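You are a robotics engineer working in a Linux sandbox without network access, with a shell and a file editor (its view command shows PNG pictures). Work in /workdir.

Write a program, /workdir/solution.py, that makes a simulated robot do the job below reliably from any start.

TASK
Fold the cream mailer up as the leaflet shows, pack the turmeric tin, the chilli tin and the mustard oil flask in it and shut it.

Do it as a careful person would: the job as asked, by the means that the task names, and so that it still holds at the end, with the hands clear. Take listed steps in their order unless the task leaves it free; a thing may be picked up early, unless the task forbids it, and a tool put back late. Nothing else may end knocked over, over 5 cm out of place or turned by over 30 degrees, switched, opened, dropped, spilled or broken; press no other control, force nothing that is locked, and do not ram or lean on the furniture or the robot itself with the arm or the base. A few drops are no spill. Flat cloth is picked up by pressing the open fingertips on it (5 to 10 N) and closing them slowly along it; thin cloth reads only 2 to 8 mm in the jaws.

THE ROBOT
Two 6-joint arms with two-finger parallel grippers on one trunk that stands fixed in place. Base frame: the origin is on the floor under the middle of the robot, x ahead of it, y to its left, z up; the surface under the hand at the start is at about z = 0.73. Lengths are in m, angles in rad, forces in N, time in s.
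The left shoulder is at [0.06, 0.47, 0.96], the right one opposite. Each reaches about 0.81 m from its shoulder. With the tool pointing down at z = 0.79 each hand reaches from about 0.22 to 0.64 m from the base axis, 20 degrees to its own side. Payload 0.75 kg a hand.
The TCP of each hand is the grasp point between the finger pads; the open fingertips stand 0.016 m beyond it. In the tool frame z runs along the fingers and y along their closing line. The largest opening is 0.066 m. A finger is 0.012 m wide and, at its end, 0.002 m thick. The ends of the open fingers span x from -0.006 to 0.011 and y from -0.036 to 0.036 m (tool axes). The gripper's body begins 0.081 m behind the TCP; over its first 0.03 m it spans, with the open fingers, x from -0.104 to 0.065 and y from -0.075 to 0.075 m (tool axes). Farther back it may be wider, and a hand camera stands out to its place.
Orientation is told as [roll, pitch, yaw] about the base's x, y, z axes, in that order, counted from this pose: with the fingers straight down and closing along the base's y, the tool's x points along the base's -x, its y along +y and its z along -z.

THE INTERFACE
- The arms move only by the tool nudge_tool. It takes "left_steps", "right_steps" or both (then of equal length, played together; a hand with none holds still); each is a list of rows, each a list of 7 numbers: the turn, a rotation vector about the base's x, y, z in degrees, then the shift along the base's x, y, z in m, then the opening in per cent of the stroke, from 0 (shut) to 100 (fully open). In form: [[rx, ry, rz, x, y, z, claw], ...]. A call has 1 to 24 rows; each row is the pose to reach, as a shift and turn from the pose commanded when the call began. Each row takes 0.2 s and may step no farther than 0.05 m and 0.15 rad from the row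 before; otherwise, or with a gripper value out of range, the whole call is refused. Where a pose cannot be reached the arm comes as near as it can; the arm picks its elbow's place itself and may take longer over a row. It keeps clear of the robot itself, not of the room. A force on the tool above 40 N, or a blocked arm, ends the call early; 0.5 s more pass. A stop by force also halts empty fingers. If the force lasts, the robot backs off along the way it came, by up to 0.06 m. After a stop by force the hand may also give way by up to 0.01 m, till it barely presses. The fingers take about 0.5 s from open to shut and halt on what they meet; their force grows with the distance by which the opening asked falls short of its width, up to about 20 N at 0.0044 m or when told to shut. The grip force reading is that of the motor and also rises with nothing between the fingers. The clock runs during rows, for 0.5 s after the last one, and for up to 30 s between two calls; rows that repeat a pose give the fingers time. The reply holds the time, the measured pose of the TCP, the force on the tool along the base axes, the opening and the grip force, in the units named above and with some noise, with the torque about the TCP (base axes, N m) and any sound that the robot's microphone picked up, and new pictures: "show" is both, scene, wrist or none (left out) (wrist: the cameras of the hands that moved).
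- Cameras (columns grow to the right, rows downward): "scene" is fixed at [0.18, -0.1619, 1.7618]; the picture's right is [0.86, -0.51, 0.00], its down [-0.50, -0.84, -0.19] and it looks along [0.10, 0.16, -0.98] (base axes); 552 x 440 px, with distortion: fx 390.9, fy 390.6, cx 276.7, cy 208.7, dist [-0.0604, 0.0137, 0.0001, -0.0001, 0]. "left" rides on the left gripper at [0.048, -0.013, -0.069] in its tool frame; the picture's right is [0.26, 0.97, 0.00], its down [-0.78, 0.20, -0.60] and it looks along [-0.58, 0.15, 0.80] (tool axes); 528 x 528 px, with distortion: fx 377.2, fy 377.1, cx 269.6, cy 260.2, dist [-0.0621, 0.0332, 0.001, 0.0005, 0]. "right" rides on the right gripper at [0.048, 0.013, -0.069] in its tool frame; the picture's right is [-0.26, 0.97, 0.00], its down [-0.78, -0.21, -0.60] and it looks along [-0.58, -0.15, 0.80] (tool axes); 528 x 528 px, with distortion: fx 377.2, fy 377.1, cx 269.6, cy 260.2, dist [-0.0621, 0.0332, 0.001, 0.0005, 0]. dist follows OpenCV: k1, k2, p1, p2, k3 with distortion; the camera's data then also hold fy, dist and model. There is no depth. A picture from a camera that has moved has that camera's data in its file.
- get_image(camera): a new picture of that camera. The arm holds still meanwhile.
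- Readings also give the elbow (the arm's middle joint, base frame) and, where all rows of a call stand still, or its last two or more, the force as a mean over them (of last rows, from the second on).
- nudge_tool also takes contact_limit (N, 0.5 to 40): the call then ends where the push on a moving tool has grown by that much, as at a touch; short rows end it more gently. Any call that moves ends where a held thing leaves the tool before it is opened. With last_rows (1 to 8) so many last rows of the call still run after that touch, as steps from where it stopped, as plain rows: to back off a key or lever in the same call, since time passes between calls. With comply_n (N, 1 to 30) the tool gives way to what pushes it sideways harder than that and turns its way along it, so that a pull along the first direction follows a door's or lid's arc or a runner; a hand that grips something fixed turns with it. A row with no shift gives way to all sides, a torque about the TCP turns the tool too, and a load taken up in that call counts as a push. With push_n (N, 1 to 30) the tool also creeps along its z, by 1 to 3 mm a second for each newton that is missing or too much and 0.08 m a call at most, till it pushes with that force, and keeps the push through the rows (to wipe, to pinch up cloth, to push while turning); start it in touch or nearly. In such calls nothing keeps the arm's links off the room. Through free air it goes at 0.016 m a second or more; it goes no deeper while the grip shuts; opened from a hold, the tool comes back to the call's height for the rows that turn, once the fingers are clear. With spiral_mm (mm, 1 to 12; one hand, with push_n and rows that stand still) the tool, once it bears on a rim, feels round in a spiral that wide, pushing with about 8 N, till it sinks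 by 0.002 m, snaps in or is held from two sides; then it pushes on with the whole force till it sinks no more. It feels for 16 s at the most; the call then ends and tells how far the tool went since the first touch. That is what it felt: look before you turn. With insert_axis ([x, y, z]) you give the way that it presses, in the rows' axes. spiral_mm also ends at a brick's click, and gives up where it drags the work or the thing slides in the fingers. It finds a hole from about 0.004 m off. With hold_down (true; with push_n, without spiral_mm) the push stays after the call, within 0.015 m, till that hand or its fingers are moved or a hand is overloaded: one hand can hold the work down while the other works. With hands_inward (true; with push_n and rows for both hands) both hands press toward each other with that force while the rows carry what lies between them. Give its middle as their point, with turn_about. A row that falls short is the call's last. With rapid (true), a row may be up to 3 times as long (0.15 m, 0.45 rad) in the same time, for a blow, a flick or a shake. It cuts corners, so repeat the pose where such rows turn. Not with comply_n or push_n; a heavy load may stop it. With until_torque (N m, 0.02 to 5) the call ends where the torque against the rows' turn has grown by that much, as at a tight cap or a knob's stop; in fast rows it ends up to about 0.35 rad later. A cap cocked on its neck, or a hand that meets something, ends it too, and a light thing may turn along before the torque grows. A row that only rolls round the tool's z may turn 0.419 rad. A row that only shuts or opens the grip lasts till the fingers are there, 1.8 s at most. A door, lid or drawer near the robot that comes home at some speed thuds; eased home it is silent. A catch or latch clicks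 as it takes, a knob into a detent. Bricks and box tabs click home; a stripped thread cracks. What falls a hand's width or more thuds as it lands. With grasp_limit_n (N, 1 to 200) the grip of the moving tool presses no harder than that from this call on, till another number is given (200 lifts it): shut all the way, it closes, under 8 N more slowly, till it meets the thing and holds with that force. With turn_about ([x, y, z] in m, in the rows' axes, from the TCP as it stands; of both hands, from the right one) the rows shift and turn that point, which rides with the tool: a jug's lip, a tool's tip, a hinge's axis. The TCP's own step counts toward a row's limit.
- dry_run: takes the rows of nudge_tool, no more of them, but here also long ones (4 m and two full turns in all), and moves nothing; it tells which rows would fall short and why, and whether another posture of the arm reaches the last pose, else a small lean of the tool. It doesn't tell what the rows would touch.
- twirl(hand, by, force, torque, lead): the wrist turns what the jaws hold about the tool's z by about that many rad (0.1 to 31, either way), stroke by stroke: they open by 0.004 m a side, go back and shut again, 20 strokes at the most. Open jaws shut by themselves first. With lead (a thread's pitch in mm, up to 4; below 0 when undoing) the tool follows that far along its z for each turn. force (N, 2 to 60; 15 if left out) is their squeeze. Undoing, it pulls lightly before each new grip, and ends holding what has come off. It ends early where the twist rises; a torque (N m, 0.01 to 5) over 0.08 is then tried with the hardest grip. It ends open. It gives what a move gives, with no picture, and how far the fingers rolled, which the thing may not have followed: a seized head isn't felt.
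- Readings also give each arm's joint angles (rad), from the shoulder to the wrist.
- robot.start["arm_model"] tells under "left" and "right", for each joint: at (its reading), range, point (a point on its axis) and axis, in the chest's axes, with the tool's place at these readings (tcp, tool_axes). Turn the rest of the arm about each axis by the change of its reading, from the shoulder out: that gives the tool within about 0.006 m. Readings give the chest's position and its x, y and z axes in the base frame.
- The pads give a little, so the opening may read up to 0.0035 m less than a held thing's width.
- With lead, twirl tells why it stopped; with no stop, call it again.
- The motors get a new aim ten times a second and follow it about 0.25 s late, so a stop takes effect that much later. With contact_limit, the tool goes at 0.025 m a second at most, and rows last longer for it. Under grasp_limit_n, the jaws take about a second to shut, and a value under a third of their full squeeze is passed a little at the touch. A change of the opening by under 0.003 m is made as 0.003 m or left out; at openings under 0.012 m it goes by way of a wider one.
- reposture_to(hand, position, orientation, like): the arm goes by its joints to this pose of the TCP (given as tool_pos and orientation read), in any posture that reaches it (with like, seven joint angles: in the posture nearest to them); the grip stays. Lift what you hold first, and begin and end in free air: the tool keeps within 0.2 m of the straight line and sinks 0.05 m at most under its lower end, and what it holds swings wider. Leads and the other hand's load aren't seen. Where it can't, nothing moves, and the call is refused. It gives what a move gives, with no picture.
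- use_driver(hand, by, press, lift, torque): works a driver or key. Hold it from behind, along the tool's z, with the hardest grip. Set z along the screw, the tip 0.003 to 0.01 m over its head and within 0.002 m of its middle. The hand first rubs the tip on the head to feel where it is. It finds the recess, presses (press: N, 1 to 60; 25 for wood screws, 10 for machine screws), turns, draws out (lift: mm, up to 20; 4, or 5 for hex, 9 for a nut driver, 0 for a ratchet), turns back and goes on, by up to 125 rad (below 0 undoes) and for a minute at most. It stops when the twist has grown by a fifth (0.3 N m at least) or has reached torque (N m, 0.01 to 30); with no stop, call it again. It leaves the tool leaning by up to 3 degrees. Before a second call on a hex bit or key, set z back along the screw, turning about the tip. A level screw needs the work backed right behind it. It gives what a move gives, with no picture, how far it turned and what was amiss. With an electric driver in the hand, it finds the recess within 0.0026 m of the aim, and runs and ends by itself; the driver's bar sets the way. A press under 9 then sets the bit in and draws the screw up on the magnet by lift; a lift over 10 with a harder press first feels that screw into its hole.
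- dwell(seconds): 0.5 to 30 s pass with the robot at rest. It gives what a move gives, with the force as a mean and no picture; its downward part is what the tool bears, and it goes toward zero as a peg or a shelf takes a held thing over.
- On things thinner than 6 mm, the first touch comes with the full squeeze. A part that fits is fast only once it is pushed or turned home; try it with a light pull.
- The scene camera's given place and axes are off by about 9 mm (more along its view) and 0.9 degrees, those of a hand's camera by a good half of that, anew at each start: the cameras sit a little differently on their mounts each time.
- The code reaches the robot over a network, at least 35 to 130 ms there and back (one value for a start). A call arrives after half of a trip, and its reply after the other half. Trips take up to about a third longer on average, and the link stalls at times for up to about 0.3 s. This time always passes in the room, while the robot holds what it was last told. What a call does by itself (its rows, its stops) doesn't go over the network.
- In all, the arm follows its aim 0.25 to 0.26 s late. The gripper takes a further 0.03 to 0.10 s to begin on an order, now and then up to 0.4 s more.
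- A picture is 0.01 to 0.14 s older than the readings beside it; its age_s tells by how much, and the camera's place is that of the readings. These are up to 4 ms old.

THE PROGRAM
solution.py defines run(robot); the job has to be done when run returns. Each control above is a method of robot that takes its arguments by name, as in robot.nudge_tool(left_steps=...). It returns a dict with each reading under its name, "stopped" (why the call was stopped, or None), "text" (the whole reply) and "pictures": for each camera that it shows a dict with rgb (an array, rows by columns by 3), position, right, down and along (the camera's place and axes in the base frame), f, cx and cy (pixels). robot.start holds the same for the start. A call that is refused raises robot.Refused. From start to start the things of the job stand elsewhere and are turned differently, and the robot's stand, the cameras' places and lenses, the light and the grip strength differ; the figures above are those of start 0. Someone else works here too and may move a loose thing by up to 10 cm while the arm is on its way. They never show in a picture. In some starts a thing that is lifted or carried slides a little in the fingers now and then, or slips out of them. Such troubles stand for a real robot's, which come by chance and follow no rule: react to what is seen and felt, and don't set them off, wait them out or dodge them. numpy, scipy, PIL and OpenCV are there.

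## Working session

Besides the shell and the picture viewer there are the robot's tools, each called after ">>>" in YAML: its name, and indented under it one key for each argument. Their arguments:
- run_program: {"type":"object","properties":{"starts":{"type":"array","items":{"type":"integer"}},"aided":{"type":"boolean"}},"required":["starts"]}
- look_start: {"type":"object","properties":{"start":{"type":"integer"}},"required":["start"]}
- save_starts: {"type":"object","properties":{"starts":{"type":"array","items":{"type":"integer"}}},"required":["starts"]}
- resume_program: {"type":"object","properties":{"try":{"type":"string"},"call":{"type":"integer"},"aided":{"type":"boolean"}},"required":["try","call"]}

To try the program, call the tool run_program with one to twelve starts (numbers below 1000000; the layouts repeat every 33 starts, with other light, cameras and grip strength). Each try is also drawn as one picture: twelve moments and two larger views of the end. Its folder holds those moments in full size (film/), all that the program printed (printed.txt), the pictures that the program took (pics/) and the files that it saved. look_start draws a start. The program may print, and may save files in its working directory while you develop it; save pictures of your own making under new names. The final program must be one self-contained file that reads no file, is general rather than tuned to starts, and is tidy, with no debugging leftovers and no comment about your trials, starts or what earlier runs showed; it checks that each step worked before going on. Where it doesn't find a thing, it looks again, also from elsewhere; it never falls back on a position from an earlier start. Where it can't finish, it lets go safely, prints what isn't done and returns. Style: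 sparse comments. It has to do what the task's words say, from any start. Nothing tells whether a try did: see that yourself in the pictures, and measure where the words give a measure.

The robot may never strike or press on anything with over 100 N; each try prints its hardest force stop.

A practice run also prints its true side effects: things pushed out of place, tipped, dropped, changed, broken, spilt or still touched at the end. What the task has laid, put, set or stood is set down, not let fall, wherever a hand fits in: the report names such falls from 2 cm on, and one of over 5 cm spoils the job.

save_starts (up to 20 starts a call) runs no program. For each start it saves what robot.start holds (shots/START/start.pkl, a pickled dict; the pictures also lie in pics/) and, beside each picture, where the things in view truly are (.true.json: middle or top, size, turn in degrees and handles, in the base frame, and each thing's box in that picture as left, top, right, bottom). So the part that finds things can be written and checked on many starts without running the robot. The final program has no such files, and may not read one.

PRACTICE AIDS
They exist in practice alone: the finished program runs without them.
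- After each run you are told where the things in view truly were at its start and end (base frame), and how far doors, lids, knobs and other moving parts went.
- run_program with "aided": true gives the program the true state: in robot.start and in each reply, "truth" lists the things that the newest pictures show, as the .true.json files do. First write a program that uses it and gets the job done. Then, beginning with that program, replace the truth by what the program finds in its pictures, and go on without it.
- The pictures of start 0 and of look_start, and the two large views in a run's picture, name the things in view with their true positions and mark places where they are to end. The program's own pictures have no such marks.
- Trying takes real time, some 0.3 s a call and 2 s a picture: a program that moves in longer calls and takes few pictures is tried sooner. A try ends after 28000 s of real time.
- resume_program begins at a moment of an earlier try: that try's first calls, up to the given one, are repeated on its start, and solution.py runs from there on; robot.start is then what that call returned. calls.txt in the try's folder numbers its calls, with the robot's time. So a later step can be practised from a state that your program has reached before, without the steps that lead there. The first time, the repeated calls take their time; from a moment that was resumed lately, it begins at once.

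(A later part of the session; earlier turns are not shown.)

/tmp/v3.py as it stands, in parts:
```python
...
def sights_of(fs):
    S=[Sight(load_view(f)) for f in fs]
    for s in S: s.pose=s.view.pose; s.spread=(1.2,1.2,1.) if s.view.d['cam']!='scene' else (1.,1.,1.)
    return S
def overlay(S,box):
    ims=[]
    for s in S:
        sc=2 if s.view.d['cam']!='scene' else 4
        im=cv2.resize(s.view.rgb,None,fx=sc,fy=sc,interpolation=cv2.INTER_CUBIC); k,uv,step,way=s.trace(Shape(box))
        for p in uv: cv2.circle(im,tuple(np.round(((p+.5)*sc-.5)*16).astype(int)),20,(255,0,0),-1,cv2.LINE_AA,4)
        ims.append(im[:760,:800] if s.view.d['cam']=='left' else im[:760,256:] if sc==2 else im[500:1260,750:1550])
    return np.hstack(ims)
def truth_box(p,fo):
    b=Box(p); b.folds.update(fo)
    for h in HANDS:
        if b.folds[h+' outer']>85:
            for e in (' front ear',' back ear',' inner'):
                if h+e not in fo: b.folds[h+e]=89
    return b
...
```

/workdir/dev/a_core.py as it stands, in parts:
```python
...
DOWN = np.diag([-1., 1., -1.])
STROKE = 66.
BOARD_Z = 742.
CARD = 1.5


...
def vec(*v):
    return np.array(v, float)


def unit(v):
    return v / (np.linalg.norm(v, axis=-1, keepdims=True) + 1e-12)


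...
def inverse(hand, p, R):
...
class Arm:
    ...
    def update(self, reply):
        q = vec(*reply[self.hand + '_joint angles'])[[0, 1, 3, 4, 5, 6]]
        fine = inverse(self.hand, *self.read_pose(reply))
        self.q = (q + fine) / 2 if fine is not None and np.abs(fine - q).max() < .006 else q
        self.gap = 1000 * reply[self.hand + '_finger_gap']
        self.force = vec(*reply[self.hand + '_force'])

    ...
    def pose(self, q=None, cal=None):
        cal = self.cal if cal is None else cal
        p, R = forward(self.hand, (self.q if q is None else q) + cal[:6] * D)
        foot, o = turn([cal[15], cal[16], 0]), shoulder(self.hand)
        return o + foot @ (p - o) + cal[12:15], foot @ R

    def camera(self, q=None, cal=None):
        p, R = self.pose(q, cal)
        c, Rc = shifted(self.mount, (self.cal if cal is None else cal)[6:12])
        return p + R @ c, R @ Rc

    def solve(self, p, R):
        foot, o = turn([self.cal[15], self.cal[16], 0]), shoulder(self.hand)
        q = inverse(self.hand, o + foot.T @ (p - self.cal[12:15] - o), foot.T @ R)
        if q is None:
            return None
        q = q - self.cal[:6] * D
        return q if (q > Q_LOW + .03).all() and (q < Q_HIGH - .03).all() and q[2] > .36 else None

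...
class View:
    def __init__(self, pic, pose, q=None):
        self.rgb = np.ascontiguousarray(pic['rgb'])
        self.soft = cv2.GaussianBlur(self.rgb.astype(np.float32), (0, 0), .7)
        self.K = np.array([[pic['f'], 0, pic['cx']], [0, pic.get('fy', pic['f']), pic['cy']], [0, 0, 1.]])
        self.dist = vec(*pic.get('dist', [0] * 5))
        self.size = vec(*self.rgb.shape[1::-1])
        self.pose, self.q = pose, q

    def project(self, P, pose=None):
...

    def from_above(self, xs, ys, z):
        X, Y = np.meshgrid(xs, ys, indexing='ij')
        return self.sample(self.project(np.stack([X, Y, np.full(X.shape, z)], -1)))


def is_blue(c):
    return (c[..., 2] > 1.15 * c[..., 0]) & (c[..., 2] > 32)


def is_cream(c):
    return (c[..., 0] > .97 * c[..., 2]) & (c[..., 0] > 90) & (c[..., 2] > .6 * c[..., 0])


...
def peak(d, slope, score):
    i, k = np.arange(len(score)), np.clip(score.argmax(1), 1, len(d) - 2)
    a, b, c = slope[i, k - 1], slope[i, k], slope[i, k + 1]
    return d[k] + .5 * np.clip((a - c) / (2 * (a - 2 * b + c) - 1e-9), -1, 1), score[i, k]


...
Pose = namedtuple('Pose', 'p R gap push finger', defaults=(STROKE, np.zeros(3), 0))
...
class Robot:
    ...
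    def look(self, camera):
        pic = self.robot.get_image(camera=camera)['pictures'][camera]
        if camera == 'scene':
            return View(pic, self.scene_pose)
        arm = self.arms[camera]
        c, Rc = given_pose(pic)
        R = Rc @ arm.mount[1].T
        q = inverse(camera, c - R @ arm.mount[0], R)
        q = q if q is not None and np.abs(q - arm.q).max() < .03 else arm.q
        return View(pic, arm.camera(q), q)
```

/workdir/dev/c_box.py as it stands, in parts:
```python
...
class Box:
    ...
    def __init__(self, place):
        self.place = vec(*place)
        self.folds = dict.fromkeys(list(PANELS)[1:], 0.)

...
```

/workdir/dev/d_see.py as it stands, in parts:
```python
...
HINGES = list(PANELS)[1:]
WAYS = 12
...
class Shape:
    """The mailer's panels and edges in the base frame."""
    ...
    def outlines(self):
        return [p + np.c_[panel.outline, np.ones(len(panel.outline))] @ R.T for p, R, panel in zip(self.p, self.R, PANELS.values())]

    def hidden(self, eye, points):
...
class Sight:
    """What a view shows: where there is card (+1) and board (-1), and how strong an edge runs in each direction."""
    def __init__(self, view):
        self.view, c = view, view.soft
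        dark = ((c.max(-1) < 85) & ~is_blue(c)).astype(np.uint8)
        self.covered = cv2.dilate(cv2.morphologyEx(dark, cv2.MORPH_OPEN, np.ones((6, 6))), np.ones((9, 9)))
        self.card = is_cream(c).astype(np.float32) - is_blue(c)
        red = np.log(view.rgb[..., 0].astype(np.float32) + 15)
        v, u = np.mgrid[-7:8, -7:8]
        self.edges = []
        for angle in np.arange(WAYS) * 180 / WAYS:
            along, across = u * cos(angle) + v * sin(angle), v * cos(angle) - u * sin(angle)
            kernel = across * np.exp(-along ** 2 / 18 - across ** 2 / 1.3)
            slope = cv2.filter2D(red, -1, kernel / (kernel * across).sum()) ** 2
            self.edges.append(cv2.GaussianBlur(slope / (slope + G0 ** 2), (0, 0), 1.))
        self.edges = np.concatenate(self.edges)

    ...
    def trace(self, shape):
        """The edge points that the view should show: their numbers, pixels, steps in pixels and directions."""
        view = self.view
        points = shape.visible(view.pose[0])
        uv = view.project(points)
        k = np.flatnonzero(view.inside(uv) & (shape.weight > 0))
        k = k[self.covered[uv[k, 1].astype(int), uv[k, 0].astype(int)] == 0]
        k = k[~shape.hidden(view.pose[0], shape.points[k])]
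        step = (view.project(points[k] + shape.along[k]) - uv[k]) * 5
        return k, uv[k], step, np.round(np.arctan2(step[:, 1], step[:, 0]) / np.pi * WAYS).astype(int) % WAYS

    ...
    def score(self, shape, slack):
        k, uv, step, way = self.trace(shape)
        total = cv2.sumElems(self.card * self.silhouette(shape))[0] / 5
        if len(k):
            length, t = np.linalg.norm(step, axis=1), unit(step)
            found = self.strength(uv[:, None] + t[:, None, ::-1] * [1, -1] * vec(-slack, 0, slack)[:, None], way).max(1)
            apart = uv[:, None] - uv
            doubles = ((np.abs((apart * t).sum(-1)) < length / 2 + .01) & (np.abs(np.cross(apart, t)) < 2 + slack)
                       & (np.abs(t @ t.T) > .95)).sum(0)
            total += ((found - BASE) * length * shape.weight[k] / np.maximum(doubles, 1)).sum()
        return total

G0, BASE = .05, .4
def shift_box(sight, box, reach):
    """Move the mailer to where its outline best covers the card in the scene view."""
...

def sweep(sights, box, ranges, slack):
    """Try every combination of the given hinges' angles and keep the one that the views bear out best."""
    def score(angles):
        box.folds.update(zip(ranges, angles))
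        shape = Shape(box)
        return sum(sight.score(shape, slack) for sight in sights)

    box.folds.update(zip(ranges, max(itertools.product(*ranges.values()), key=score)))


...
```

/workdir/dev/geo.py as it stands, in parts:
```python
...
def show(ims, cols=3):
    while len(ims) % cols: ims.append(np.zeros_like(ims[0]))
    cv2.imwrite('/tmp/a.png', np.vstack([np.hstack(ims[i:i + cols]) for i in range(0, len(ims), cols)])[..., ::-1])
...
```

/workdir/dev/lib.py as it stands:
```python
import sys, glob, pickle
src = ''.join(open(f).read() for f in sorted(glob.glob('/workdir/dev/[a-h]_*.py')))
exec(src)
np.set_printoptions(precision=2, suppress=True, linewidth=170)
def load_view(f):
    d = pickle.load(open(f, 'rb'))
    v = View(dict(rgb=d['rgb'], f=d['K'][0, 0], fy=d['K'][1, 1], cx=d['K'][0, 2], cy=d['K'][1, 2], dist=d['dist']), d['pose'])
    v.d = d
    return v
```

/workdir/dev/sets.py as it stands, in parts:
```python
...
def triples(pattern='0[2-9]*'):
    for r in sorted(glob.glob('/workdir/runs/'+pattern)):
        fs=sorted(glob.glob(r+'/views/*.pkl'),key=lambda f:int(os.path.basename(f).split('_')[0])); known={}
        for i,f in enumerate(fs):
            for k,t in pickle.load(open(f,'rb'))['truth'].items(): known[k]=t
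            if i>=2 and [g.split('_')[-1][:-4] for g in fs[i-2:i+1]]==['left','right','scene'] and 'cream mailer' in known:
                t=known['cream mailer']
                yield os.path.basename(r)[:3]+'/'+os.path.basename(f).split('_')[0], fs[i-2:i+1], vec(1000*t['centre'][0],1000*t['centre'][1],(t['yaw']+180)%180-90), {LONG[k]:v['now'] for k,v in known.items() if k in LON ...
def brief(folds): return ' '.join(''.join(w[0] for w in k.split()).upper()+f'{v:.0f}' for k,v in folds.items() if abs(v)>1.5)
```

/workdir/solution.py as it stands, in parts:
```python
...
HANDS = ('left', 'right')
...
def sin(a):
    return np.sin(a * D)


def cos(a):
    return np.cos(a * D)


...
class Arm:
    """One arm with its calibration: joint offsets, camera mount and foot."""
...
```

```bash
cd /workdir; python3 - <<'E'
import re
s=open('dev/a_core.py').read()
s=s.replace("""        self.soft = cv2.GaussianBlur(self.rgb.astype(np.float32), (0, 0), .7)
""","""        self.soft = cv2.GaussianBlur(self.rgb.astype(np.float32), (0, 0), .7)
        board = self.soft[is_blue(self.soft)]
        if len(board) > 5000:
            self.soft *= vec(85, 102, 121) / np.percentile(board, 65, axis=0)
""")
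s=s.replace("""    def __init__(self, pic, pose, q=None):
""","""    \"\"\"A picture, its colours balanced on the blue board, with the camera's pose and the hand's that carries it.\"\"\"

    def __init__(self, pic, pose, q=None, hand=None):
""")
s=s.replace("self.pose, self.q = pose, q","self.pose, self.q, self.hand = pose, q, hand")
s=s.replace("return View(pic, arm.camera(q), q)","return View(pic, arm.camera(q), q, Pose(*arm.pose(q), arm.gap))")
s=s.replace("""    def from_above(self, xs, ys, z):""","""    def covered(self):
        \"\"\"Where the robot hides the view: the fingers of the camera's own hand, or else whatever is dark.\"\"\"
        if self.hand is None:
            dark = ((self.soft.max(-1) < 75) & ~is_blue(self.soft)).astype(np.uint8)
            return cv2.dilate(cv2.morphologyEx(dark, cv2.MORPH_OPEN, np.ones((4, 4))), np.ones((7, 7))) > 0
        mask = np.zeros(self.soft.shape[:2], np.uint8)
        for finger in (1, -1):
            outline = np.linspace(FINGER[:4], FINGER[4:], 12).reshape(-1, 3) + [0, self.hand.gap / 2, 0]
            uv = self.project(self.hand.p + outline * [1, finger, 1] @ self.hand.R.T)
            cv2.fillConvexPoly(mask, cv2.convexHull(np.clip(uv, -2e3, 2e3).astype(np.int32)), 1)
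        return cv2.dilate(mask, np.ones((17, 17))) > 0

    def from_above(self, xs, ys, z):""")
s=s.replace("""STROKE = 66.
""","""STROKE = 66.
FINGER = np.array([(-1.5, 0, 15.5), (8.5, 0, 15.5), (-1.5, 1.8, 15.5), (8.5, 1.8, 15.5),
                   (-24, 2, -42), (30, 2, -42), (-24, 23, -42), (30, 23, -42)])
""")
open('dev/a_core.py','w').write(s)
s=open('dev/d_see.py').read()
a=s.index("        self.view, c = view, view.soft"); b=s.index("        red = np.log")
s=s[:a]+"""        self.view, self.pose, self.covered = view, view.pose, view.covered()
        self.spread = (1.2, 1.2, 1.)
        self.card = (is_cream(view.soft).astype(np.float32) - is_blue(view.soft)) * ~self.covered
"""+s[b:]
s=s.replace("k = k[self.covered[uv[k, 1].astype(int), uv[k, 0].astype(int)] == 0]","k = k[~self.covered[uv[k, 1].astype(int), uv[k, 0].astype(int)]]")
s=s.replace("np.abs(np.cross(apart, t))","np.abs((apart[..., ::-1] * t * [1, -1]).sum(-1))")
open('dev/d_see.py','w').write(s)
s=open('dev/lib.py').read()
s=s.replace("    v.d = d\n","    v.d = d; v.hand = None if d['cam'] == 'scene' else Pose(*d['hands'][d['cam']])\n")
open('dev/lib.py','w').write(s)
E
cat > /tmp/v5.py <<'E'
for f in ('lib','sets'): exec(open(f'/workdir/dev/{f}.py').read())
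rows=[]
for r,n in [('043',155),('050',346)]:
    ims=[]
    for k,c in enumerate(('left','right','scene')):
        v=load_view(f'/workdir/runs/{r}_start0/views/{n+k:03d}_{c}.pkl'); s=Sight(v); im=np.clip(v.soft,0,255).astype(np.uint8)
        im[s.card>0]=im[s.card>0]*.6+[0,100,0]; im[s.card<0]=im[s.card<0]*.6+[0,0,100]; im[s.covered]=im[s.covered]*.6+[100,0,0]
        if c=='scene': im=cv2.resize(im[90:354,140:404],None,fx=2,fy=2,interpolation=cv2.INTER_NEAREST)
        ims.append(im)
    rows.append(np.hstack(ims))
cv2.imwrite('/tmp/a.png',np.vstack(rows)[...,::-1])
E
python3 /tmp/v5.py
```

```text
(no output)
```

View /tmp/a.png

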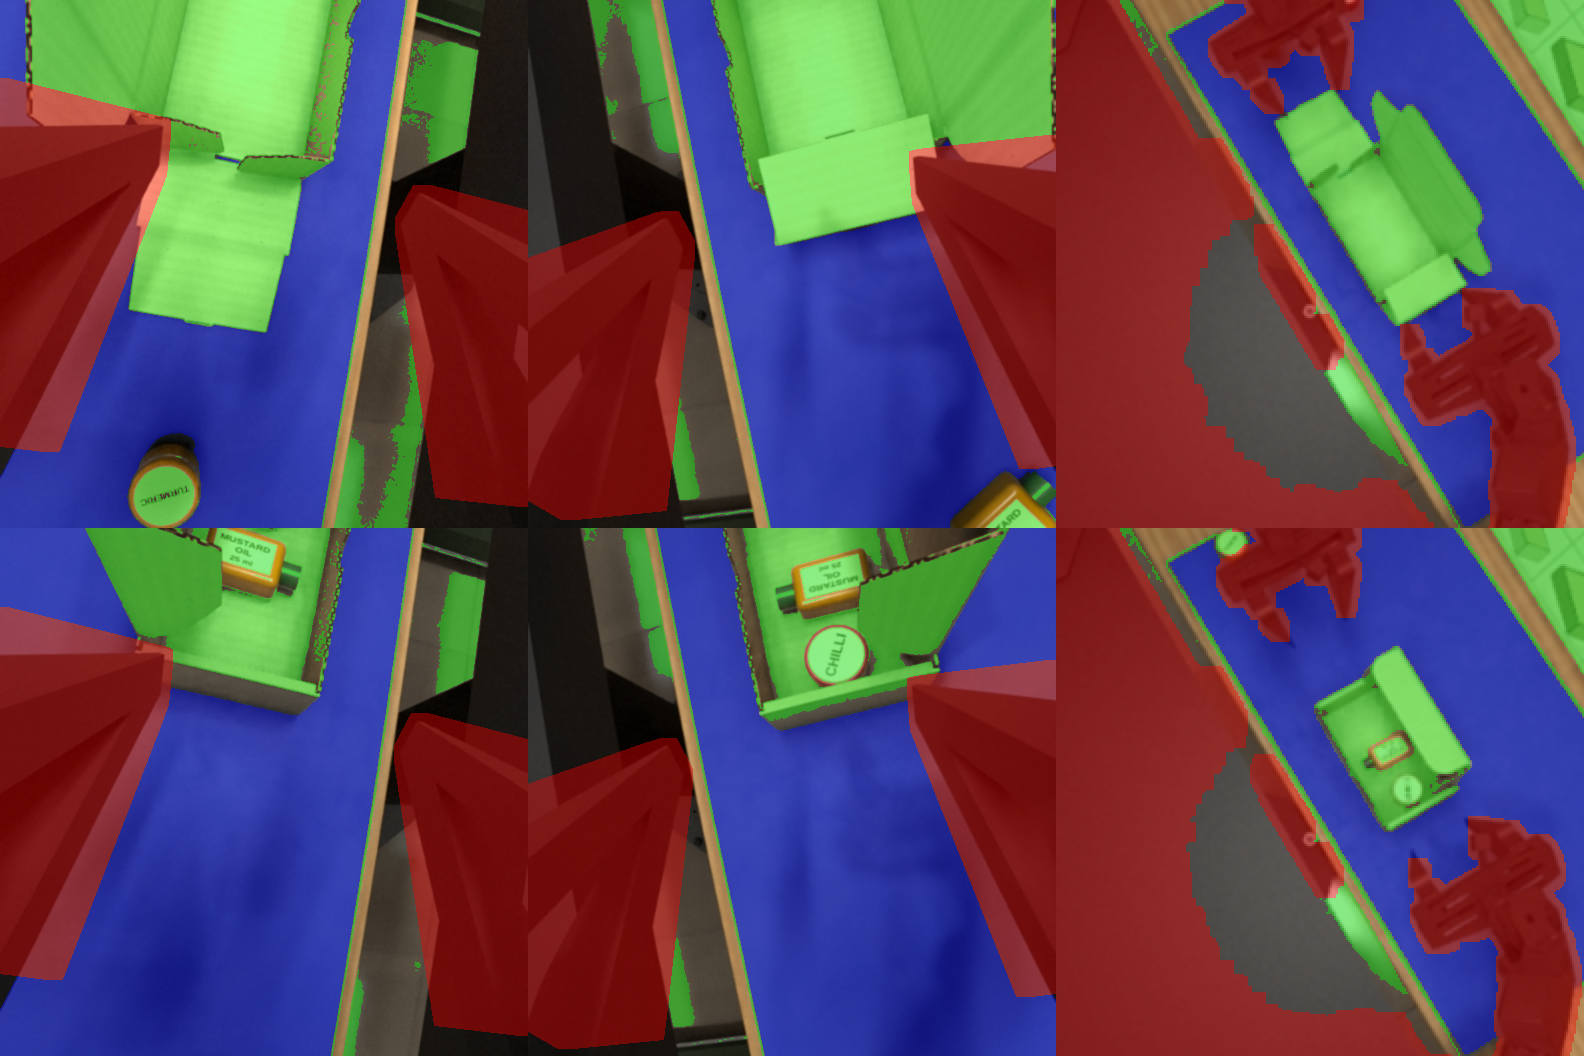

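```bash
cd /workdir; python3 - <<'E'
s=open('dev/d_see.py').read()
a=s.index("        self.view, self.pose, self.covered"); b=s.index("        self.edges = np.concatenate")
s=s[:a]+"""        self.view, self.pose, self.covered = view, view.pose, view.covered()
        red, blue = view.soft[..., 0], view.soft[..., 2]
        card = (red > .97 * blue) & (blue > .52 * red) & (red > 45)
        self.card = (card.astype(np.float32) - is_blue(view.soft)) * ~self.covered
        logs = np.log(view.rgb[..., ::2].astype(np.float32) + 15)
        v, u = np.mgrid[-7:8, -7:8]
        self.edges = []
        for angle in np.arange(WAYS) * 180 / WAYS:
            along, across = u * cos(angle) + v * sin(angle), v * cos(angle) - u * sin(angle)
            kernel = across * np.exp(-along ** 2 / 18 - across ** 2 / 1.3)
            slope = (cv2.filter2D(logs, -1, kernel / (kernel * across).sum()) ** 2).mean(-1)
            self.edges.append(cv2.GaussianBlur(slope / (slope + G0 ** 2), (0, 0), 1.))
"""+s[b:]
a=s.index("def sweep(")
s=s[:a]+'''def support(sights, box, slack=1.5):
    shape = Shape(box)
    return sum(sight.score(shape, slack) for sight in sights)


def sweep(sights, box, ranges, slack=1.5):
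    """Try every combination of the given hinges' angles and keep the one that the views bear out best."""
    def score(angles):
        box.folds.update(zip(ranges, angles))
        return support(sights, box, slack)

    box.folds.update(zip(ranges, max(itertools.product(*ranges.values()), key=score)))


def nudge_place(sights, box, steps):
    for axis, step in itertools.product((0, 1, 2), steps):
        start = box.place

        def score(shift):
            box.place = start + np.eye(3)[axis] * shift * (.5 if axis == 2 else 1)
            return support(sights, box, step / 2)

        score(max(np.arange(-2, 3) * step, key=score))


def refine(sights, box, spreads, reaches):
    """Fit place and hinges to the nearest edges, while each camera may lie a little off its reading."""
    names = list(spreads)
    start = np.r_[box.place, [box.folds[n] for n in names], np.zeros(3 * len(sights))]
    spread = np.r_[10, 10, 4, list(spreads.values()), np.full(3 * len(sights), 1.)]

    def apply(x):
        box.place = x[:3].copy()
        box.folds.update(zip(names, x[3:]))
        for sight, offset in zip(sights, x[3 + len(names):].reshape(-1, 3)):
            sight.view.pose = sight.pose[0] + offset, sight.pose[1]
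        return Shape(box)

    x = start.copy()
    for reach in reaches:
        shape, marks = apply(x), []
        for sight in sights:
            k, uv, step, way = sight.trace(shape)
            if not len(k):
                continue
            n, d = unit(step)[:, ::-1] * [1, -1], np.arange(-reach - 1, reach + 1.1, .5)
            profile = sight.strength(uv[:, None] + n[:, None] * d[:, None], way)
            crest = (profile >= np.roll(profile, 1, 1)) & (profile >= np.roll(profile, -1, 1)) & (np.abs(d) <= reach)
            offset, strength = peak(d, profile, profile * crest * np.exp(-.5 * (d / reach) ** 2))
            weight = np.clip(strength - .25, 0, 1) * shape.weight[k] * np.minimum(np.linalg.norm(step, axis=1), 8) / 8
            marks.append((sight.view, k, n, offset, weight / (1 + (2 * offset / reach) ** 2)))

        def pixels(shape):
            return np.concatenate([(view.project(shape.points[k]) * n).sum(1) for view, k, n, _, _ in marks])

        now = pixels(shape)
        J = np.array([pixels(apply(x + dx)) - now for dx in np.eye(len(x)) * .01]).T / .01
        offset, weight = (np.concatenate([m[i] for m in marks]) for i in (3, 4))
        x += np.linalg.solve(J.T @ (J * weight[:, None]) + np.diag(spread ** -2.), J.T @ (weight * offset) - (x - start) / spread ** 2)
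    apply(x)
'''
open('dev/d_see.py','w').write(s)
E
cat > /tmp/v6.py <<'E'
exec(open('/tmp/v3.py').read().split("if __name__")[0])
rng=np.random.default_rng(1)
for n,fs,p,fo in triples():
    if n in('027/037','049/261','037/179','038/179'): continue
    S=sights_of(fs); out=[]
    for rep in range(2):
        b=truth_box(p,fo); T=dict(b.folds); t0=time.time()
        for s in S: s.view.pose=s.pose
        b.place=p+rng.uniform(-1,1,3)*[25,25,6]
        shift_box(S[2],b,18); e1=b.place-p-[-2.3,1.3,.3]
        nudge_place(S,b,(2,)); e2=b.place-p-[-2.3,1.3,.3]
        locked=[k for k in HINGES if any(T[h+' outer']>85 and k.startswith(h) and 'wing' not in k for h in HANDS)]
        refine(S,b,{k:3 for k in HINGES if k not in locked},(4,3,2,2))
        out.append(f"{e1.round(1)} {e2.round(1)} {(b.place-p-[-2.3,1.3,.3]).round(1)} {brief({k:b.folds[k]-T[k] for k in T})}")
    print(n,' || '.join(out),f'{time.time()-t0:.1f}')
    if n in ('051/388','050/348'): cv2.imwrite(f'/tmp/o{n[:3]}.png',overlay(S,b)[...,::-1])
cv2.imwrite('/tmp/a.png',cv2.resize(np.vstack([cv2.imread(f'/tmp/o{n}.png') for n in ('051','050')]),None,fx=.75,fy=.75,interpolation=cv2.INTER_AREA))
E
python3 /tmp/v6.py
```

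```text
028/037 [-0.2  1.2 -0.4] [-0.2 -0.8 -0.4] [ 0.   0.1 -0. ]  || [ 3.1 -1.   0.9] [ 1.1  1.  -0.1] [ 0.   0.1 -0. ]  0.2
028/063 [1.6 1.2 0.3] [-0.4  1.2  0.3] [-0.2  0.7  0.2] RO2 || [0.3 1.7 0.2] [-1.7 -0.3  0.2] [-0.2  0.7  0.2] RO2 0.3
029/049 [-0.   3.2 -0.6] [-0.  -0.8  0.4] [ 0.5 -0.4  0. ]  || [ 1.6 -2.   0.6] [-0.4  0.  -0.4] [ 0.5 -0.4  0. ]  0.3
029/085 [-0.6  1.4  0.6] [-0.6 -0.6  0.6] [-0.5  0.2  0.2]  || [-0.   2.1  1.3] [-0.   0.1  0.3] [-0.5  0.2  0.2]  0.3
030/066 [ 3.5  4.3 -1.9] [7.5 0.3 0.1] [ 8.3  0.4 -0.2] LFE-3 RO2 || [ 2.2 -0.2 -1. ] [6.2 1.8 1. ] [6.  1.6 0.3] F2 0.3
030/085 [ 7.  -4.3  1.2] [11.  -0.3  1.2] [10.8  0.6  0.4] LFE-2 RFE-2 || [ 6.1 -2.1  0.5] [10.1 -2.1  1.5] [ 9.9 -2.1  1.4] RFE-5 0.3
032/082 [ 0.5 -0.1 -0.8] [ 0.5 -0.1 -0.8] [ 0.1 -0.4 -0.3] RW2 || [ 1.1 -0.3 -0.3] [-0.9 -0.3 -0.3] [ 0.1 -0.4 -0.4] LW2 RW2 0.3
035/107 [-2.3  1.5 -0.4] [-0.3 -0.5 -0.4] [-0.1 -0.2 -0.3]  || [-1.7  1.9 -1.5] [ 0.3 -0.1 -0.5] [-0.  -0.2 -0.3]  0.4
035/131 [-0.2 -0.5 -0.2] [-0.2 -0.5 -0.2] [ 0.4  0.4 -0.3]  || [-1.6  3.4 -0.9] [ 0.4 -0.6  0.1] [ 0.4  0.4 -0.3]  0.4
037/118 [-1.6  1.7 -0.2] [-1.6 -0.3 -0.2] [-0.1  0.3  0.1] F-2 || [-1.2  2.3 -0.6] [-1.2  0.3  0.4] [-0.1  0.3  0.1] F-2 0.4
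040/179 [ 2.5 -1.9  1.4] [2.5 0.1 0.4] [ 0.2 -0.4 -0.2] B-2 RW2 || [-0.1 -1.5 -0.8] [-0.1  0.5  0.2] [ 0.2 -0.4 -0.2] B-2 RW2 0.4
040/205 [ 0.6  1.3 -0.8] [-1.4  1.3 -0.8] [ 0.2  0.3 -0.1]  || [-2.2  0.8 -0.5] [-0.2  0.8 -0.5] [ 0.2  0.3 -0.1]  0.4
042/167 [-2.3 -0.   0.8] [-0.3 -0.  -0.2] [0.1 0.4 0. ]  || [ 1.4 -0.   0.5] [-0.6 -0.   0.5] [0.1 0.4 0. ]  0.4
043/110 [-0.7  1.4 -0.5] [-0.7 -0.6  0.5] [0.4 0.  0.1]  || [ 0.2 -0.4  0.4] [ 0.2 -0.4  0.4] [0.4 0.  0.1] LW2 0.4
043/157 [-1.6 -1.8 -0.6] [ 0.4  0.2 -0.6] [-0.  -0.1 -0.4]  || [-0.9 -0.2 -0.4] [ 1.1 -0.2 -0.4] [-0.  -0.1 -0.4]  0.4
043/195 [-1.9  0.  -1.5] [ 0.1  0.  -0.5] [-0.5 -0.5 -0.4]  || [-0.2 -1.7  0.9] [-0.2  0.3 -0.1] [-0.5 -0.5 -0.4]  0.4
045/165 [1.  0.6 0.4] [-1.   0.6 -0.6] [-0.4  0.9 -0.4] RW2 || [-2.3  0.4 -1.1] [-0.3  0.4 -0.1] [-0.3  0.7 -0.4] LW2 0.4
046/168 [-1.1 -0.4 -0.8] [ 0.9 -0.4  0.2] [ 0.3 -0.2  0.3]  || [0.2 0.5 0.3] [0.2 0.5 0.3] [ 0.3 -0.1  0.3]  0.4
048/195 [-3.4  0.9 -1.1] [ 0.6  0.9 -0.1] [-0.3  0.4  0.2]  || [ 0.9 -0.6  0.8] [-1.1  1.4 -0.2] [-0.3  0.6  0.2] RW2 0.4
048/221 [-2.4  1.1  0.3] [-0.4  1.1  0.3] [0.3 0.4 0.2] RW2 || [ 0.1 -0.3  1.3] [ 0.1 -0.3  0.3] [0.3 0.2 0.2]  0.3
049/284 [0.5 0.7 0.3] [0.5 0.7 0.3] [0.2 0.6 0.1]  || [ 0.6 -0.7  0.2] [0.6 1.3 0.2] [0.2 1.  0.1] L-2 0.4
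050/302 [-0.3  1.6 -0.8] [-0.3 -0.4 -0.8] [-0.3 -0.2 -0.4]  || [-0.1  0.7  0.6] [-0.1  0.7 -0.4] [-0.3  0.9 -0.4]  0.3
050/325 [-2.4  1.2 -1. ] [-0.4 -0.8 -0. ] [ 0.7 -0.1 -0.1]  || [ 0.7 -0.2  0.5] [ 0.7 -0.2 -0.5] [ 0.7  0.3 -0.2]  0.3
050/348 [-2.2  0.8 -1.2] [-0.2  0.8 -0.2] [ 0.   0.6 -0.1]  || [-0.3  1.  -0.5] [-0.3  1.   0.5] [-0.   0.6 -0. ]  0.3
051/388 [ 0.1 -1.1  1.4] [ 0.1 -1.1  0.4] [-0.4 -1.1  0.5]  || [ 0.4 -0.2 -0.3] [ 0.4 -0.2  0.7] [ 1.  -0.2  0.4] L-3 T2 LW2 0.3
```

```bash
cd /workdir; cat >> /tmp/v6.py <<'E'
for n,fs,p,fo in triples('030*'):
    S=sights_of(fs); b=truth_box(p,fo); b.place=p+[-2.3,1.3,.3]; print([s.view.d['truth'].get('cream mailer') for s in S])
    cv2.imwrite('/tmp/o030.png',overlay(S,b)[...,::-1])
cv2.imwrite('/tmp/a.png',cv2.resize(np.vstack([cv2.imread(f'/tmp/o{n}.png') for n in ('030','051','050')]),None,fx=.66,fy=.66,interpolation=cv2.INTER_AREA))
E
python3 /tmp/v6.py | tail -2
```

```text
[{'name': 'cream mailer', 'centre': [0.34, -0.034, 0.762], 'size': [0.181, 0.102, 0.002], 'yaw': -87.0, 'tilt': 21, 'foot_top_z': [0.742, 0.781], 'n': 64}, {'name': 'cream mailer', 'centre': [0.34, -0.034, 0.762], 'size': [0.181, 0.102, 0.002], 'yaw': -87.0, 'tilt': 21, 'foot_top_z': [0.742, 0.781], 'n': 65}, {'name': 'cream mailer', 'centre': [0.34, -0.034, 0.762], 'size': [0.181, 0.102, 0.002], 'yaw': -87.0, 'tilt': 21, 'foot_top_z': [0.742, 0.781], 'n': 66}]
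[{'name': 'cream mailer', 'centre': [0.34, -0.033, 0.762], 'size': [0.181, 0.102, 0.002], 'yaw': -87.0, 'tilt': 21, 'foot_top_z': [0.742, 0.781], 'n': 83}, {'name': 'cream mailer', 'centre': [0.34, -0.033, 0.762], 'size': [0.181, 0.102, 0.002], 'yaw': -87.0, 'tilt': 21, 'foot_top_z': [0.742, 0.781], 'n': 84}, {'name': 'cream mailer', 'centre': [0.34, -0.033, 0.762], 'size': [0.181, 0.102, 0.002], 'yaw': -87.0, 'tilt': 21, 'foot_top_z': [0.742, 0.781], 'n': 85}]
```

View /tmp/a.png

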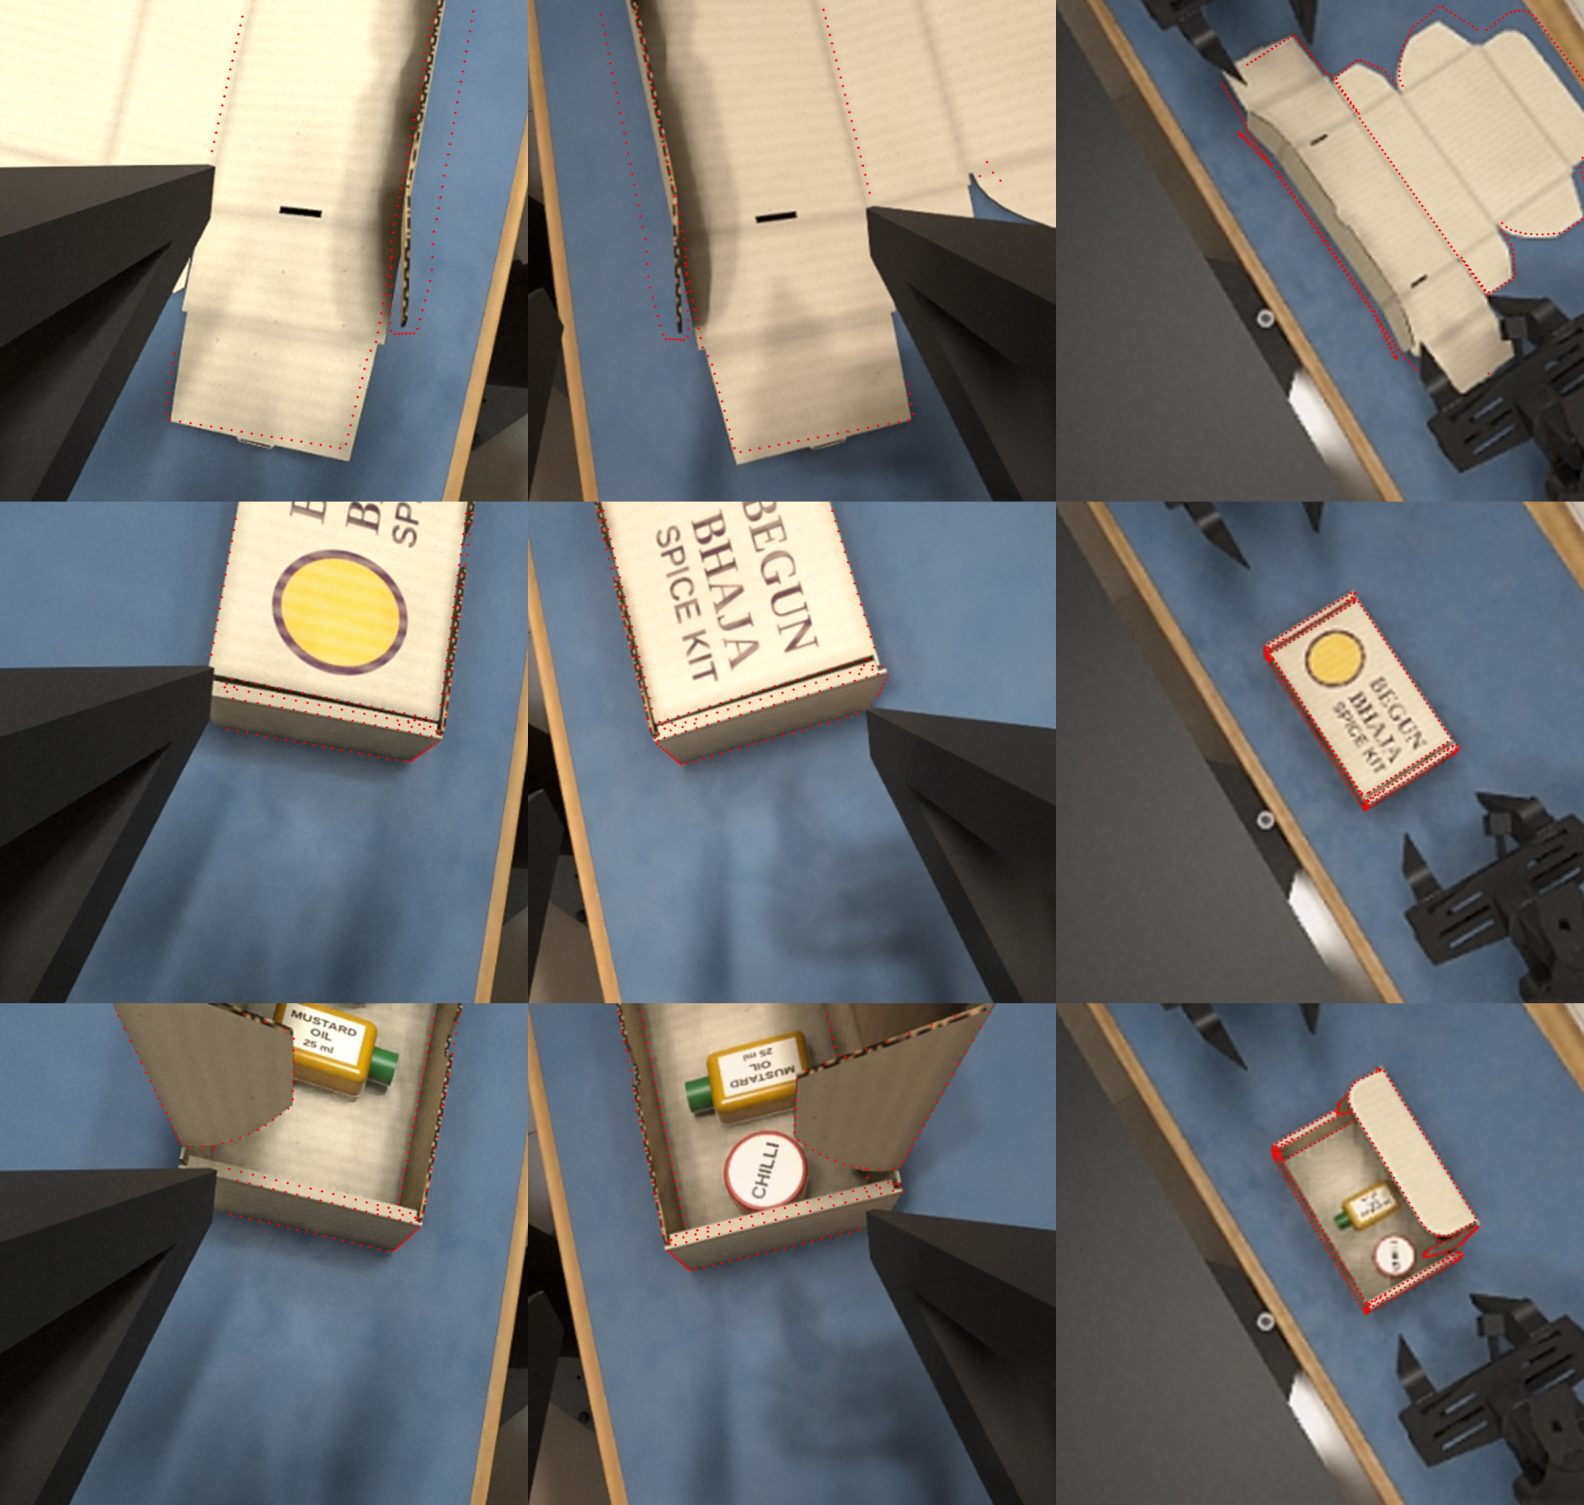

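```bash
cd /workdir; cat >> dev/d_see.py <<'E'


def fit_box(views, box, doubts):
    """Bring the model into line with the views, the scene's last. Each doubt lists angles to try for a chain of hinges."""
    sights = [Sight(view) for view in views]
    for reach in (50, 12):
        shift_box(sights[-1], box, reach)
        nudge_place(sights, box, (2,))
        for ranges in doubts:
            sweep(sights, box, ranges, 2.5 if len(ranges) > 1 else 1.5)
            for name in ranges:
                sweep(sights, box, {name: box.folds[name] + np.arange(-9, 10, 3)})
    free = [name for name in HINGES if name not in box.locked]
    for name in free:
        sweep(sights, box, {name: box.folds[name] + vec(0, -3, 3, -6, 6)})
    refine(sights, box, dict.fromkeys(free, 3.), (4, 3, 2, 2))
    return sights
E
sed -i 's/        self.folds = dict.fromkeys(list(PANELS)\[1:\], 0.)/&\n        self.locked = set()/' dev/c_box.py
cat > /tmp/v7.py <<'E'
exec(open('/tmp/v3.py').read().split("if __name__")[0])
rng=np.random.default_rng(1)
A=np.arange
for n,fs,p,fo in triples():
    if n in('027/037','049/261','037/179','038/179') or n[:3]=='030': continue
    T=truth_box(p,fo).folds; out=[]
    locked={k for k in HINGES if any(T[h+' outer']>85 and k.startswith(h) and 'wing' not in k for h in HANDS)}
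    tests=[]
    if T['left front ear']<20 and T['right front ear']<20:
        tests.append(({'front':87},[{'front':A(0,125,5)}]) if T['back']<5 else ({'back':87},[{'back':A(0,115,5),'lid':(0,20)}]))
    elif T['left outer']<5 and T['right outer']<5:
        for h in HANDS: tests.append(({f'{h} {e} ear':90 for e in('front','back')},[{f'{h} {e} ear':A(-10,140,5)} for e in('front','back')]))
    if T['right front ear']>20 and T['tuck']<5:
        for h in HANDS: tests.append(({f'{h} outer':27,f'{h} top':36,f'{h} inner':5},[{f'{h} outer':A(0,91,10),f'{h} top':A(0,91,15),f'{h} inner':A(0,91,30)}]))
    if T['left outer']>85:
        tests.append(({'tuck':76},[{'tuck':A(0,125,5)}]))
        tests.append(({'left wing':90,'right wing':90},[{f'{h} wing':A(0,135,5)} for h in HANDS]))
        tests.append(({'lid':90},[{'lid':A(-20,95,5)}]))
    for guess,doubts in tests:
        b=truth_box(p,fo); b.locked=locked-set(guess); b.folds.update(guess); t0=time.time(); b.place=p+rng.uniform(-1,1,3)*[25,25,6]
        S=fit_box([load_view(f) for f in fs],b,doubts)
        out.append(f"{list(guess)[0]}: {(b.place-p-[-2.3,1.3,.3]).round(0).astype(int).tolist()} {brief({k:b.folds[k]-T[k] for k in T if abs(b.folds[k]-T[k])>2.5})} {time.time()-t0:.0f}s")
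    print(n,' || '.join(out),flush=True)
E
python3 /tmp/v7.py
```

```text
028/037 front: [0, 0, 0] F42 LFE-8 LBE6 LW-6 RFE-4 RBE6 RW6 RI-4 3s
028/063 front: [0, 1, 0] T-3 LBE3 LW-6 RBE3 RW-6 RO3 3s
029/049 front: [1, 0, 0] B4 L-5 T5 LBE-3 LW-6 RBE-6 RW-6 3s
029/085 back: [0, 0, 0] B-5 L7 LBE3 LO3 LT-3 LI-3 5s
032/082 back: [0, 0, 0] B-13 L19 T-6 LBE-3 RBE-3 4s
035/107 left front ear: [0, 0, 0] LW5 LT-3 5s || right front ear: [0, 0, 0]  5s || left outer: [0, 0, 0] RT-4 13s || right outer: [0, 0, 0] RW4 RT-4 13s
035/131 left front ear: [0, 0, 0] RW4 5s || right front ear: [0, 0, 0] LW3 RW4 5s || left outer: [0, 1, 0] T3 LW5 LO6 LT-9 LI-3 RW5 13s || right outer: [0, 0, 0] LW3 RW4 RI-3 13s
037/118 left front ear: [0, 0, 0]  5s || right front ear: [0, 0, 0] RW4 5s || left outer: [0, 0, 0]  13s || right outer: [0, 0, 0] RW4 RT3 RI-3 13s
040/179 left outer: [0, 0, 0] B-3 T3 LW5 LO4 LT-3 LI-8 RFE-6 RBE-3 RW4 13s || right outer: [0, 0, 0] B-3 T-3 LW-5 LT4 RFE-3 RBE-6 RT-31 RI31 14s
040/205 left outer: [0, 0, 0] LW-3 LO4 LT-6 LI-5 RFE-3 RBE-6 12s || right outer: [0, 1, 0] RFE-3 RBE5 RO-3 RT10 RI-5 13s
042/167 left outer: [0, 0, 0] LFE3 LBE3 LT-18 LI19 12s || right outer: [0, 0, 0] LFE5 LBE3 14s
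043/110 left front ear: [0, 0, 0]  5s || right front ear: [0, 0, 0] RI-3 5s || left outer: [0, 0, 0]  12s || right outer: [0, 0, 0]  13s
043/157 left outer: [0, 0, 0] RFE-3 RBE3 RW-4 RT-4 RI5 12s || right outer: [0, 0, 0] RFE-6 RBE-6 RT-20 RI22 13s
043/195 left outer: [-1, -1, 0] LT12 LI-16 RFE-3 14s || right outer: [-1, 0, 0] RBE5 RT-19 RI19 14s
045/165 left outer: [0, 1, 0] RFE-6 RBE-6 RI-3 13s || right outer: [0, 1, 0] LT3 RFE-6 RBE-6 RT-48 RI50 14s
046/168 left outer: [0, 0, 0] RFE-3 RBE-6 14s || right outer: [0, 0, 0] LT-3 RFE-6 RBE-6 RT-35 RI36 15s
048/195 left outer: [0, 0, 0] LO23 LT-35 LI-5 13s || right outer: [0, 1, 0] RT-18 RI13 15s
048/221 left outer: [-216, -77, -6] F-6 B-6 L-6 T-6 LW-3 LO-101 LT-75 LI-83 7s || right outer: [0, 1, 0] RT-18 13s || tuck: [0, 0, 0]  3s || left wing: [0, 0, 0]  4s || lid: [-197, -63, 4] F-6 B4 L74 T6 LW-6 RW-3 2s
049/284 left outer: [-216, -77, -7] F-6 B-6 L-6 T-6 LW3 LO-96 LT-75 LI-89 RW-6 7s || right outer: [-216, -70, 7] F-6 B-6 L-7 T-6 LW6 RW3 RO-104 RT-84 RI-83 9s || tuck: [0, 0, 0]  3s || left wing: [0, 1, 0]  4s || lid: [42, 2, 0] F-6 L93 T-3 LW-6 RW-6 2s
050/302 tuck: [0, 1, 0] T4 3s || left wing: [0, 1, 0] T6 4s || lid: [18, 0, -1] F-7 L11 T-6 LW6 3s
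050/325 tuck: [1, 1, 0] T16 3s || left wing: [1, 1, 0] T3 RW-3 4s || lid: [1, 1, 0] T-4 3s
050/348 tuck: [0, 1, 0] T16 RW-3 3s || left wing: [0, 1, 0] T5 4s || lid: [0, 1, 0] T5 3s
051/388 tuck: [0, 0, 0] T-9 RW3 3s || left wing: [1, 0, 0] T-3 LW-20 RW5 4s || lid: [1, 0, 0] T-6 LW9 RW4 3s
```

```bash
cd /workdir; cat > /tmp/v8.py <<'E'
for f in ('lib','geo','mock'): exec(open(f'/workdir/dev/{f}.py').read())
TRAY=dict(FW=89,BW=89,LFE=90,RFE=90,LBE=90,RBE=90,LOW=90,LWT=90,LIW=90,ROW=90,RWT=90,RIW=90)
def synth(box,h,pose):
    a=Arm(h,START); c,Rc=a.mount; v=View(START['pictures'][h],(pose.p+pose.R@c,pose.R@Rc),None,pose); im=np.full((528,528,3),(85,102,121),np.uint8); sh=Shape(box)
    for o in sh.outlines(): cv2.fillConvexPoly(im,np.clip(v.project(o),-2e3,2e3).astype(np.int32),(200,185,160))
    uv=v.project(sh.points)[~sh.hidden(v.pose[0],sh.points)]
    for p in uv: cv2.circle(im,(int(p[0]),int(p[1])),2,(60,30,0),-1)
    im[v.covered()]=40; return cv2.resize(im,None,fx=.6,fy=.6,interpolation=cv2.INTER_AREA)
ims=[]
for rest in [((0,150,190),(0,-60,90)),((5,165,175),(0,-62,90)),((0,175,200),(8,-62,90))]:
    for st in (dict(FW=88),dict(FW=88,BW=86,LFE=90,LBE=90,LOW=27,LWT=36),dict(TRAY,TF=76),dict(TRAY,TF=76,LLW=90,RLW=90),dict(TRAY,TF=88,L=90,LLW=90,RLW=90)):
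        b=mk((335,-20,0),**st); ims.append(synth(b,'left',b.pose('left',*rest,66)))
    for pl in ((335,-20,0),(335,-120,0),(398,-120,0),(398,-20,0),(298,-70,0),(248,-20,0)):
        b=mk(pl); print(rest,pl,[None if (q:=inverse(h,*b.pose(h,*rest,66)[:2])) is None else (q.round(1),reach(h,b.pose(h,*rest,66))) for h in HANDS])
show(ims,5)
E
python3 /tmp/v8.py | sed 's/array//g'
```

```text
((0, 150, 190), (0, -60, 90)) (335, -20, 0) [(([0.5, 0.1, 2.2, 1.5, 0.9, 1. ]), True), (([0.4, 0.1, 2.3, 1.4, 0.9, 0.9]), True)]
((0, 150, 190), (0, -60, 90)) (335, -120, 0) [(([0.7, 0.3, 2. , 1.6, 0.7, 1.1]), True), (([0. , 0. , 2.4, 1.2, 1.2, 0.8]), True)]
((0, 150, 190), (0, -60, 90)) (398, -120, 0) [(([0.6, 0.4, 1.8, 1.4, 0.8, 1.2]), True), (([0. , 0.2, 2.1, 1.2, 1.2, 0.9]), True)]
((0, 150, 190), (0, -60, 90)) (398, -20, 0) [(([0.4, 0.3, 2. , 1.4, 0.9, 1. ]), True), (([0.3, 0.2, 2. , 1.3, 1. , 1. ]), True)]
((0, 150, 190), (0, -60, 90)) (298, -70, 0) [(([0.7, 0.1, 2.2, 1.6, 0.7, 1. ]), True), (([ 0.3, -0. ,  2.5,  1.4,  1. ,  0.8]), True)]
((0, 150, 190), (0, -60, 90)) (248, -20, 0) [(([ 0.7, -0.1,  2.5,  1.7,  0.7,  0.9]), True), (([ 0.5, -0.1,  2.6,  1.6,  0.8,  0.8]), True)]
((5, 165, 175), (0, -62, 90)) (335, -20, 0) [(([0.4, 0.2, 2.2, 1.6, 0.9, 0.8]), True), (([0.3, 0.2, 2.3, 1.5, 1. , 0.8]), True)]
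((5, 165, 175), (0, -62, 90)) (335, -120, 0) [(([0.7, 0.3, 2. , 1.7, 0.7, 0.9]), True), (([-0. ,  0.1,  2.4,  1.2,  1.2,  0.7]), True)]
((5, 165, 175), (0, -62, 90)) (398, -120, 0) [(([0.6, 0.4, 1.8, 1.5, 0.8, 1.1]), True), (([-0. ,  0.3,  2.1,  1.2,  1.2,  0.8]), True)]
((5, 165, 175), (0, -62, 90)) (398, -20, 0) [(([0.4, 0.3, 2. , 1.4, 1. , 0.9]), True), (([0.3, 0.3, 2.1, 1.4, 1.1, 0.9]), True)]
((5, 165, 175), (0, -62, 90)) (298, -70, 0) [(([0.6, 0.2, 2.3, 1.7, 0.8, 0.8]), True), (([0.2, 0. , 2.5, 1.4, 1.1, 0.7]), True)]
((5, 165, 175), (0, -62, 90)) (248, -20, 0) [(([0.6, 0. , 2.5, 1.8, 0.8, 0.7]), True), (([ 0.5, -0. ,  2.6,  1.6,  0.9,  0.7]), True)]
((0, 175, 200), (8, -62, 90)) (335, -20, 0) [(([0.5, 0. , 2.3, 1.6, 0.8, 0.8]), True), (([0.3, 0. , 2.4, 1.5, 0.9, 0.7]), True)]
((0, 175, 200), (8, -62, 90)) (335, -120, 0) [(([0.7, 0.2, 2.1, 1.8, 0.6, 0.8]), True), (([-0.1, -0. ,  2.4,  1.3,  1.2,  0.7]), True)]
((0, 175, 200), (8, -62, 90)) (398, -120, 0) [(([0.6, 0.3, 1.9, 1.6, 0.7, 0.9]), True), (([-0.1,  0.1,  2.2,  1.3,  1.2,  0.7]), True)]
((0, 175, 200), (8, -62, 90)) (398, -20, 0) [(([0.4, 0.2, 2.1, 1.5, 0.9, 0.8]), True), (([0.3, 0.2, 2.2, 1.4, 1. , 0.8]), True)]
((0, 175, 200), (8, -62, 90)) (298, -70, 0) [(([0.7, 0. , 2.4, 1.8, 0.7, 0.7]), True), (([ 0.2, -0.1,  2.6,  1.4,  1. ,  0.7]), True)]
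((0, 175, 200), (8, -62, 90)) (248, -20, 0) [(([ 0.6, -0.2,  2.6,  1.8,  0.7,  0.7]), True), (([ 0.5, -0.2,  2.7,  1.7,  0.8,  0.7]), True)]
```

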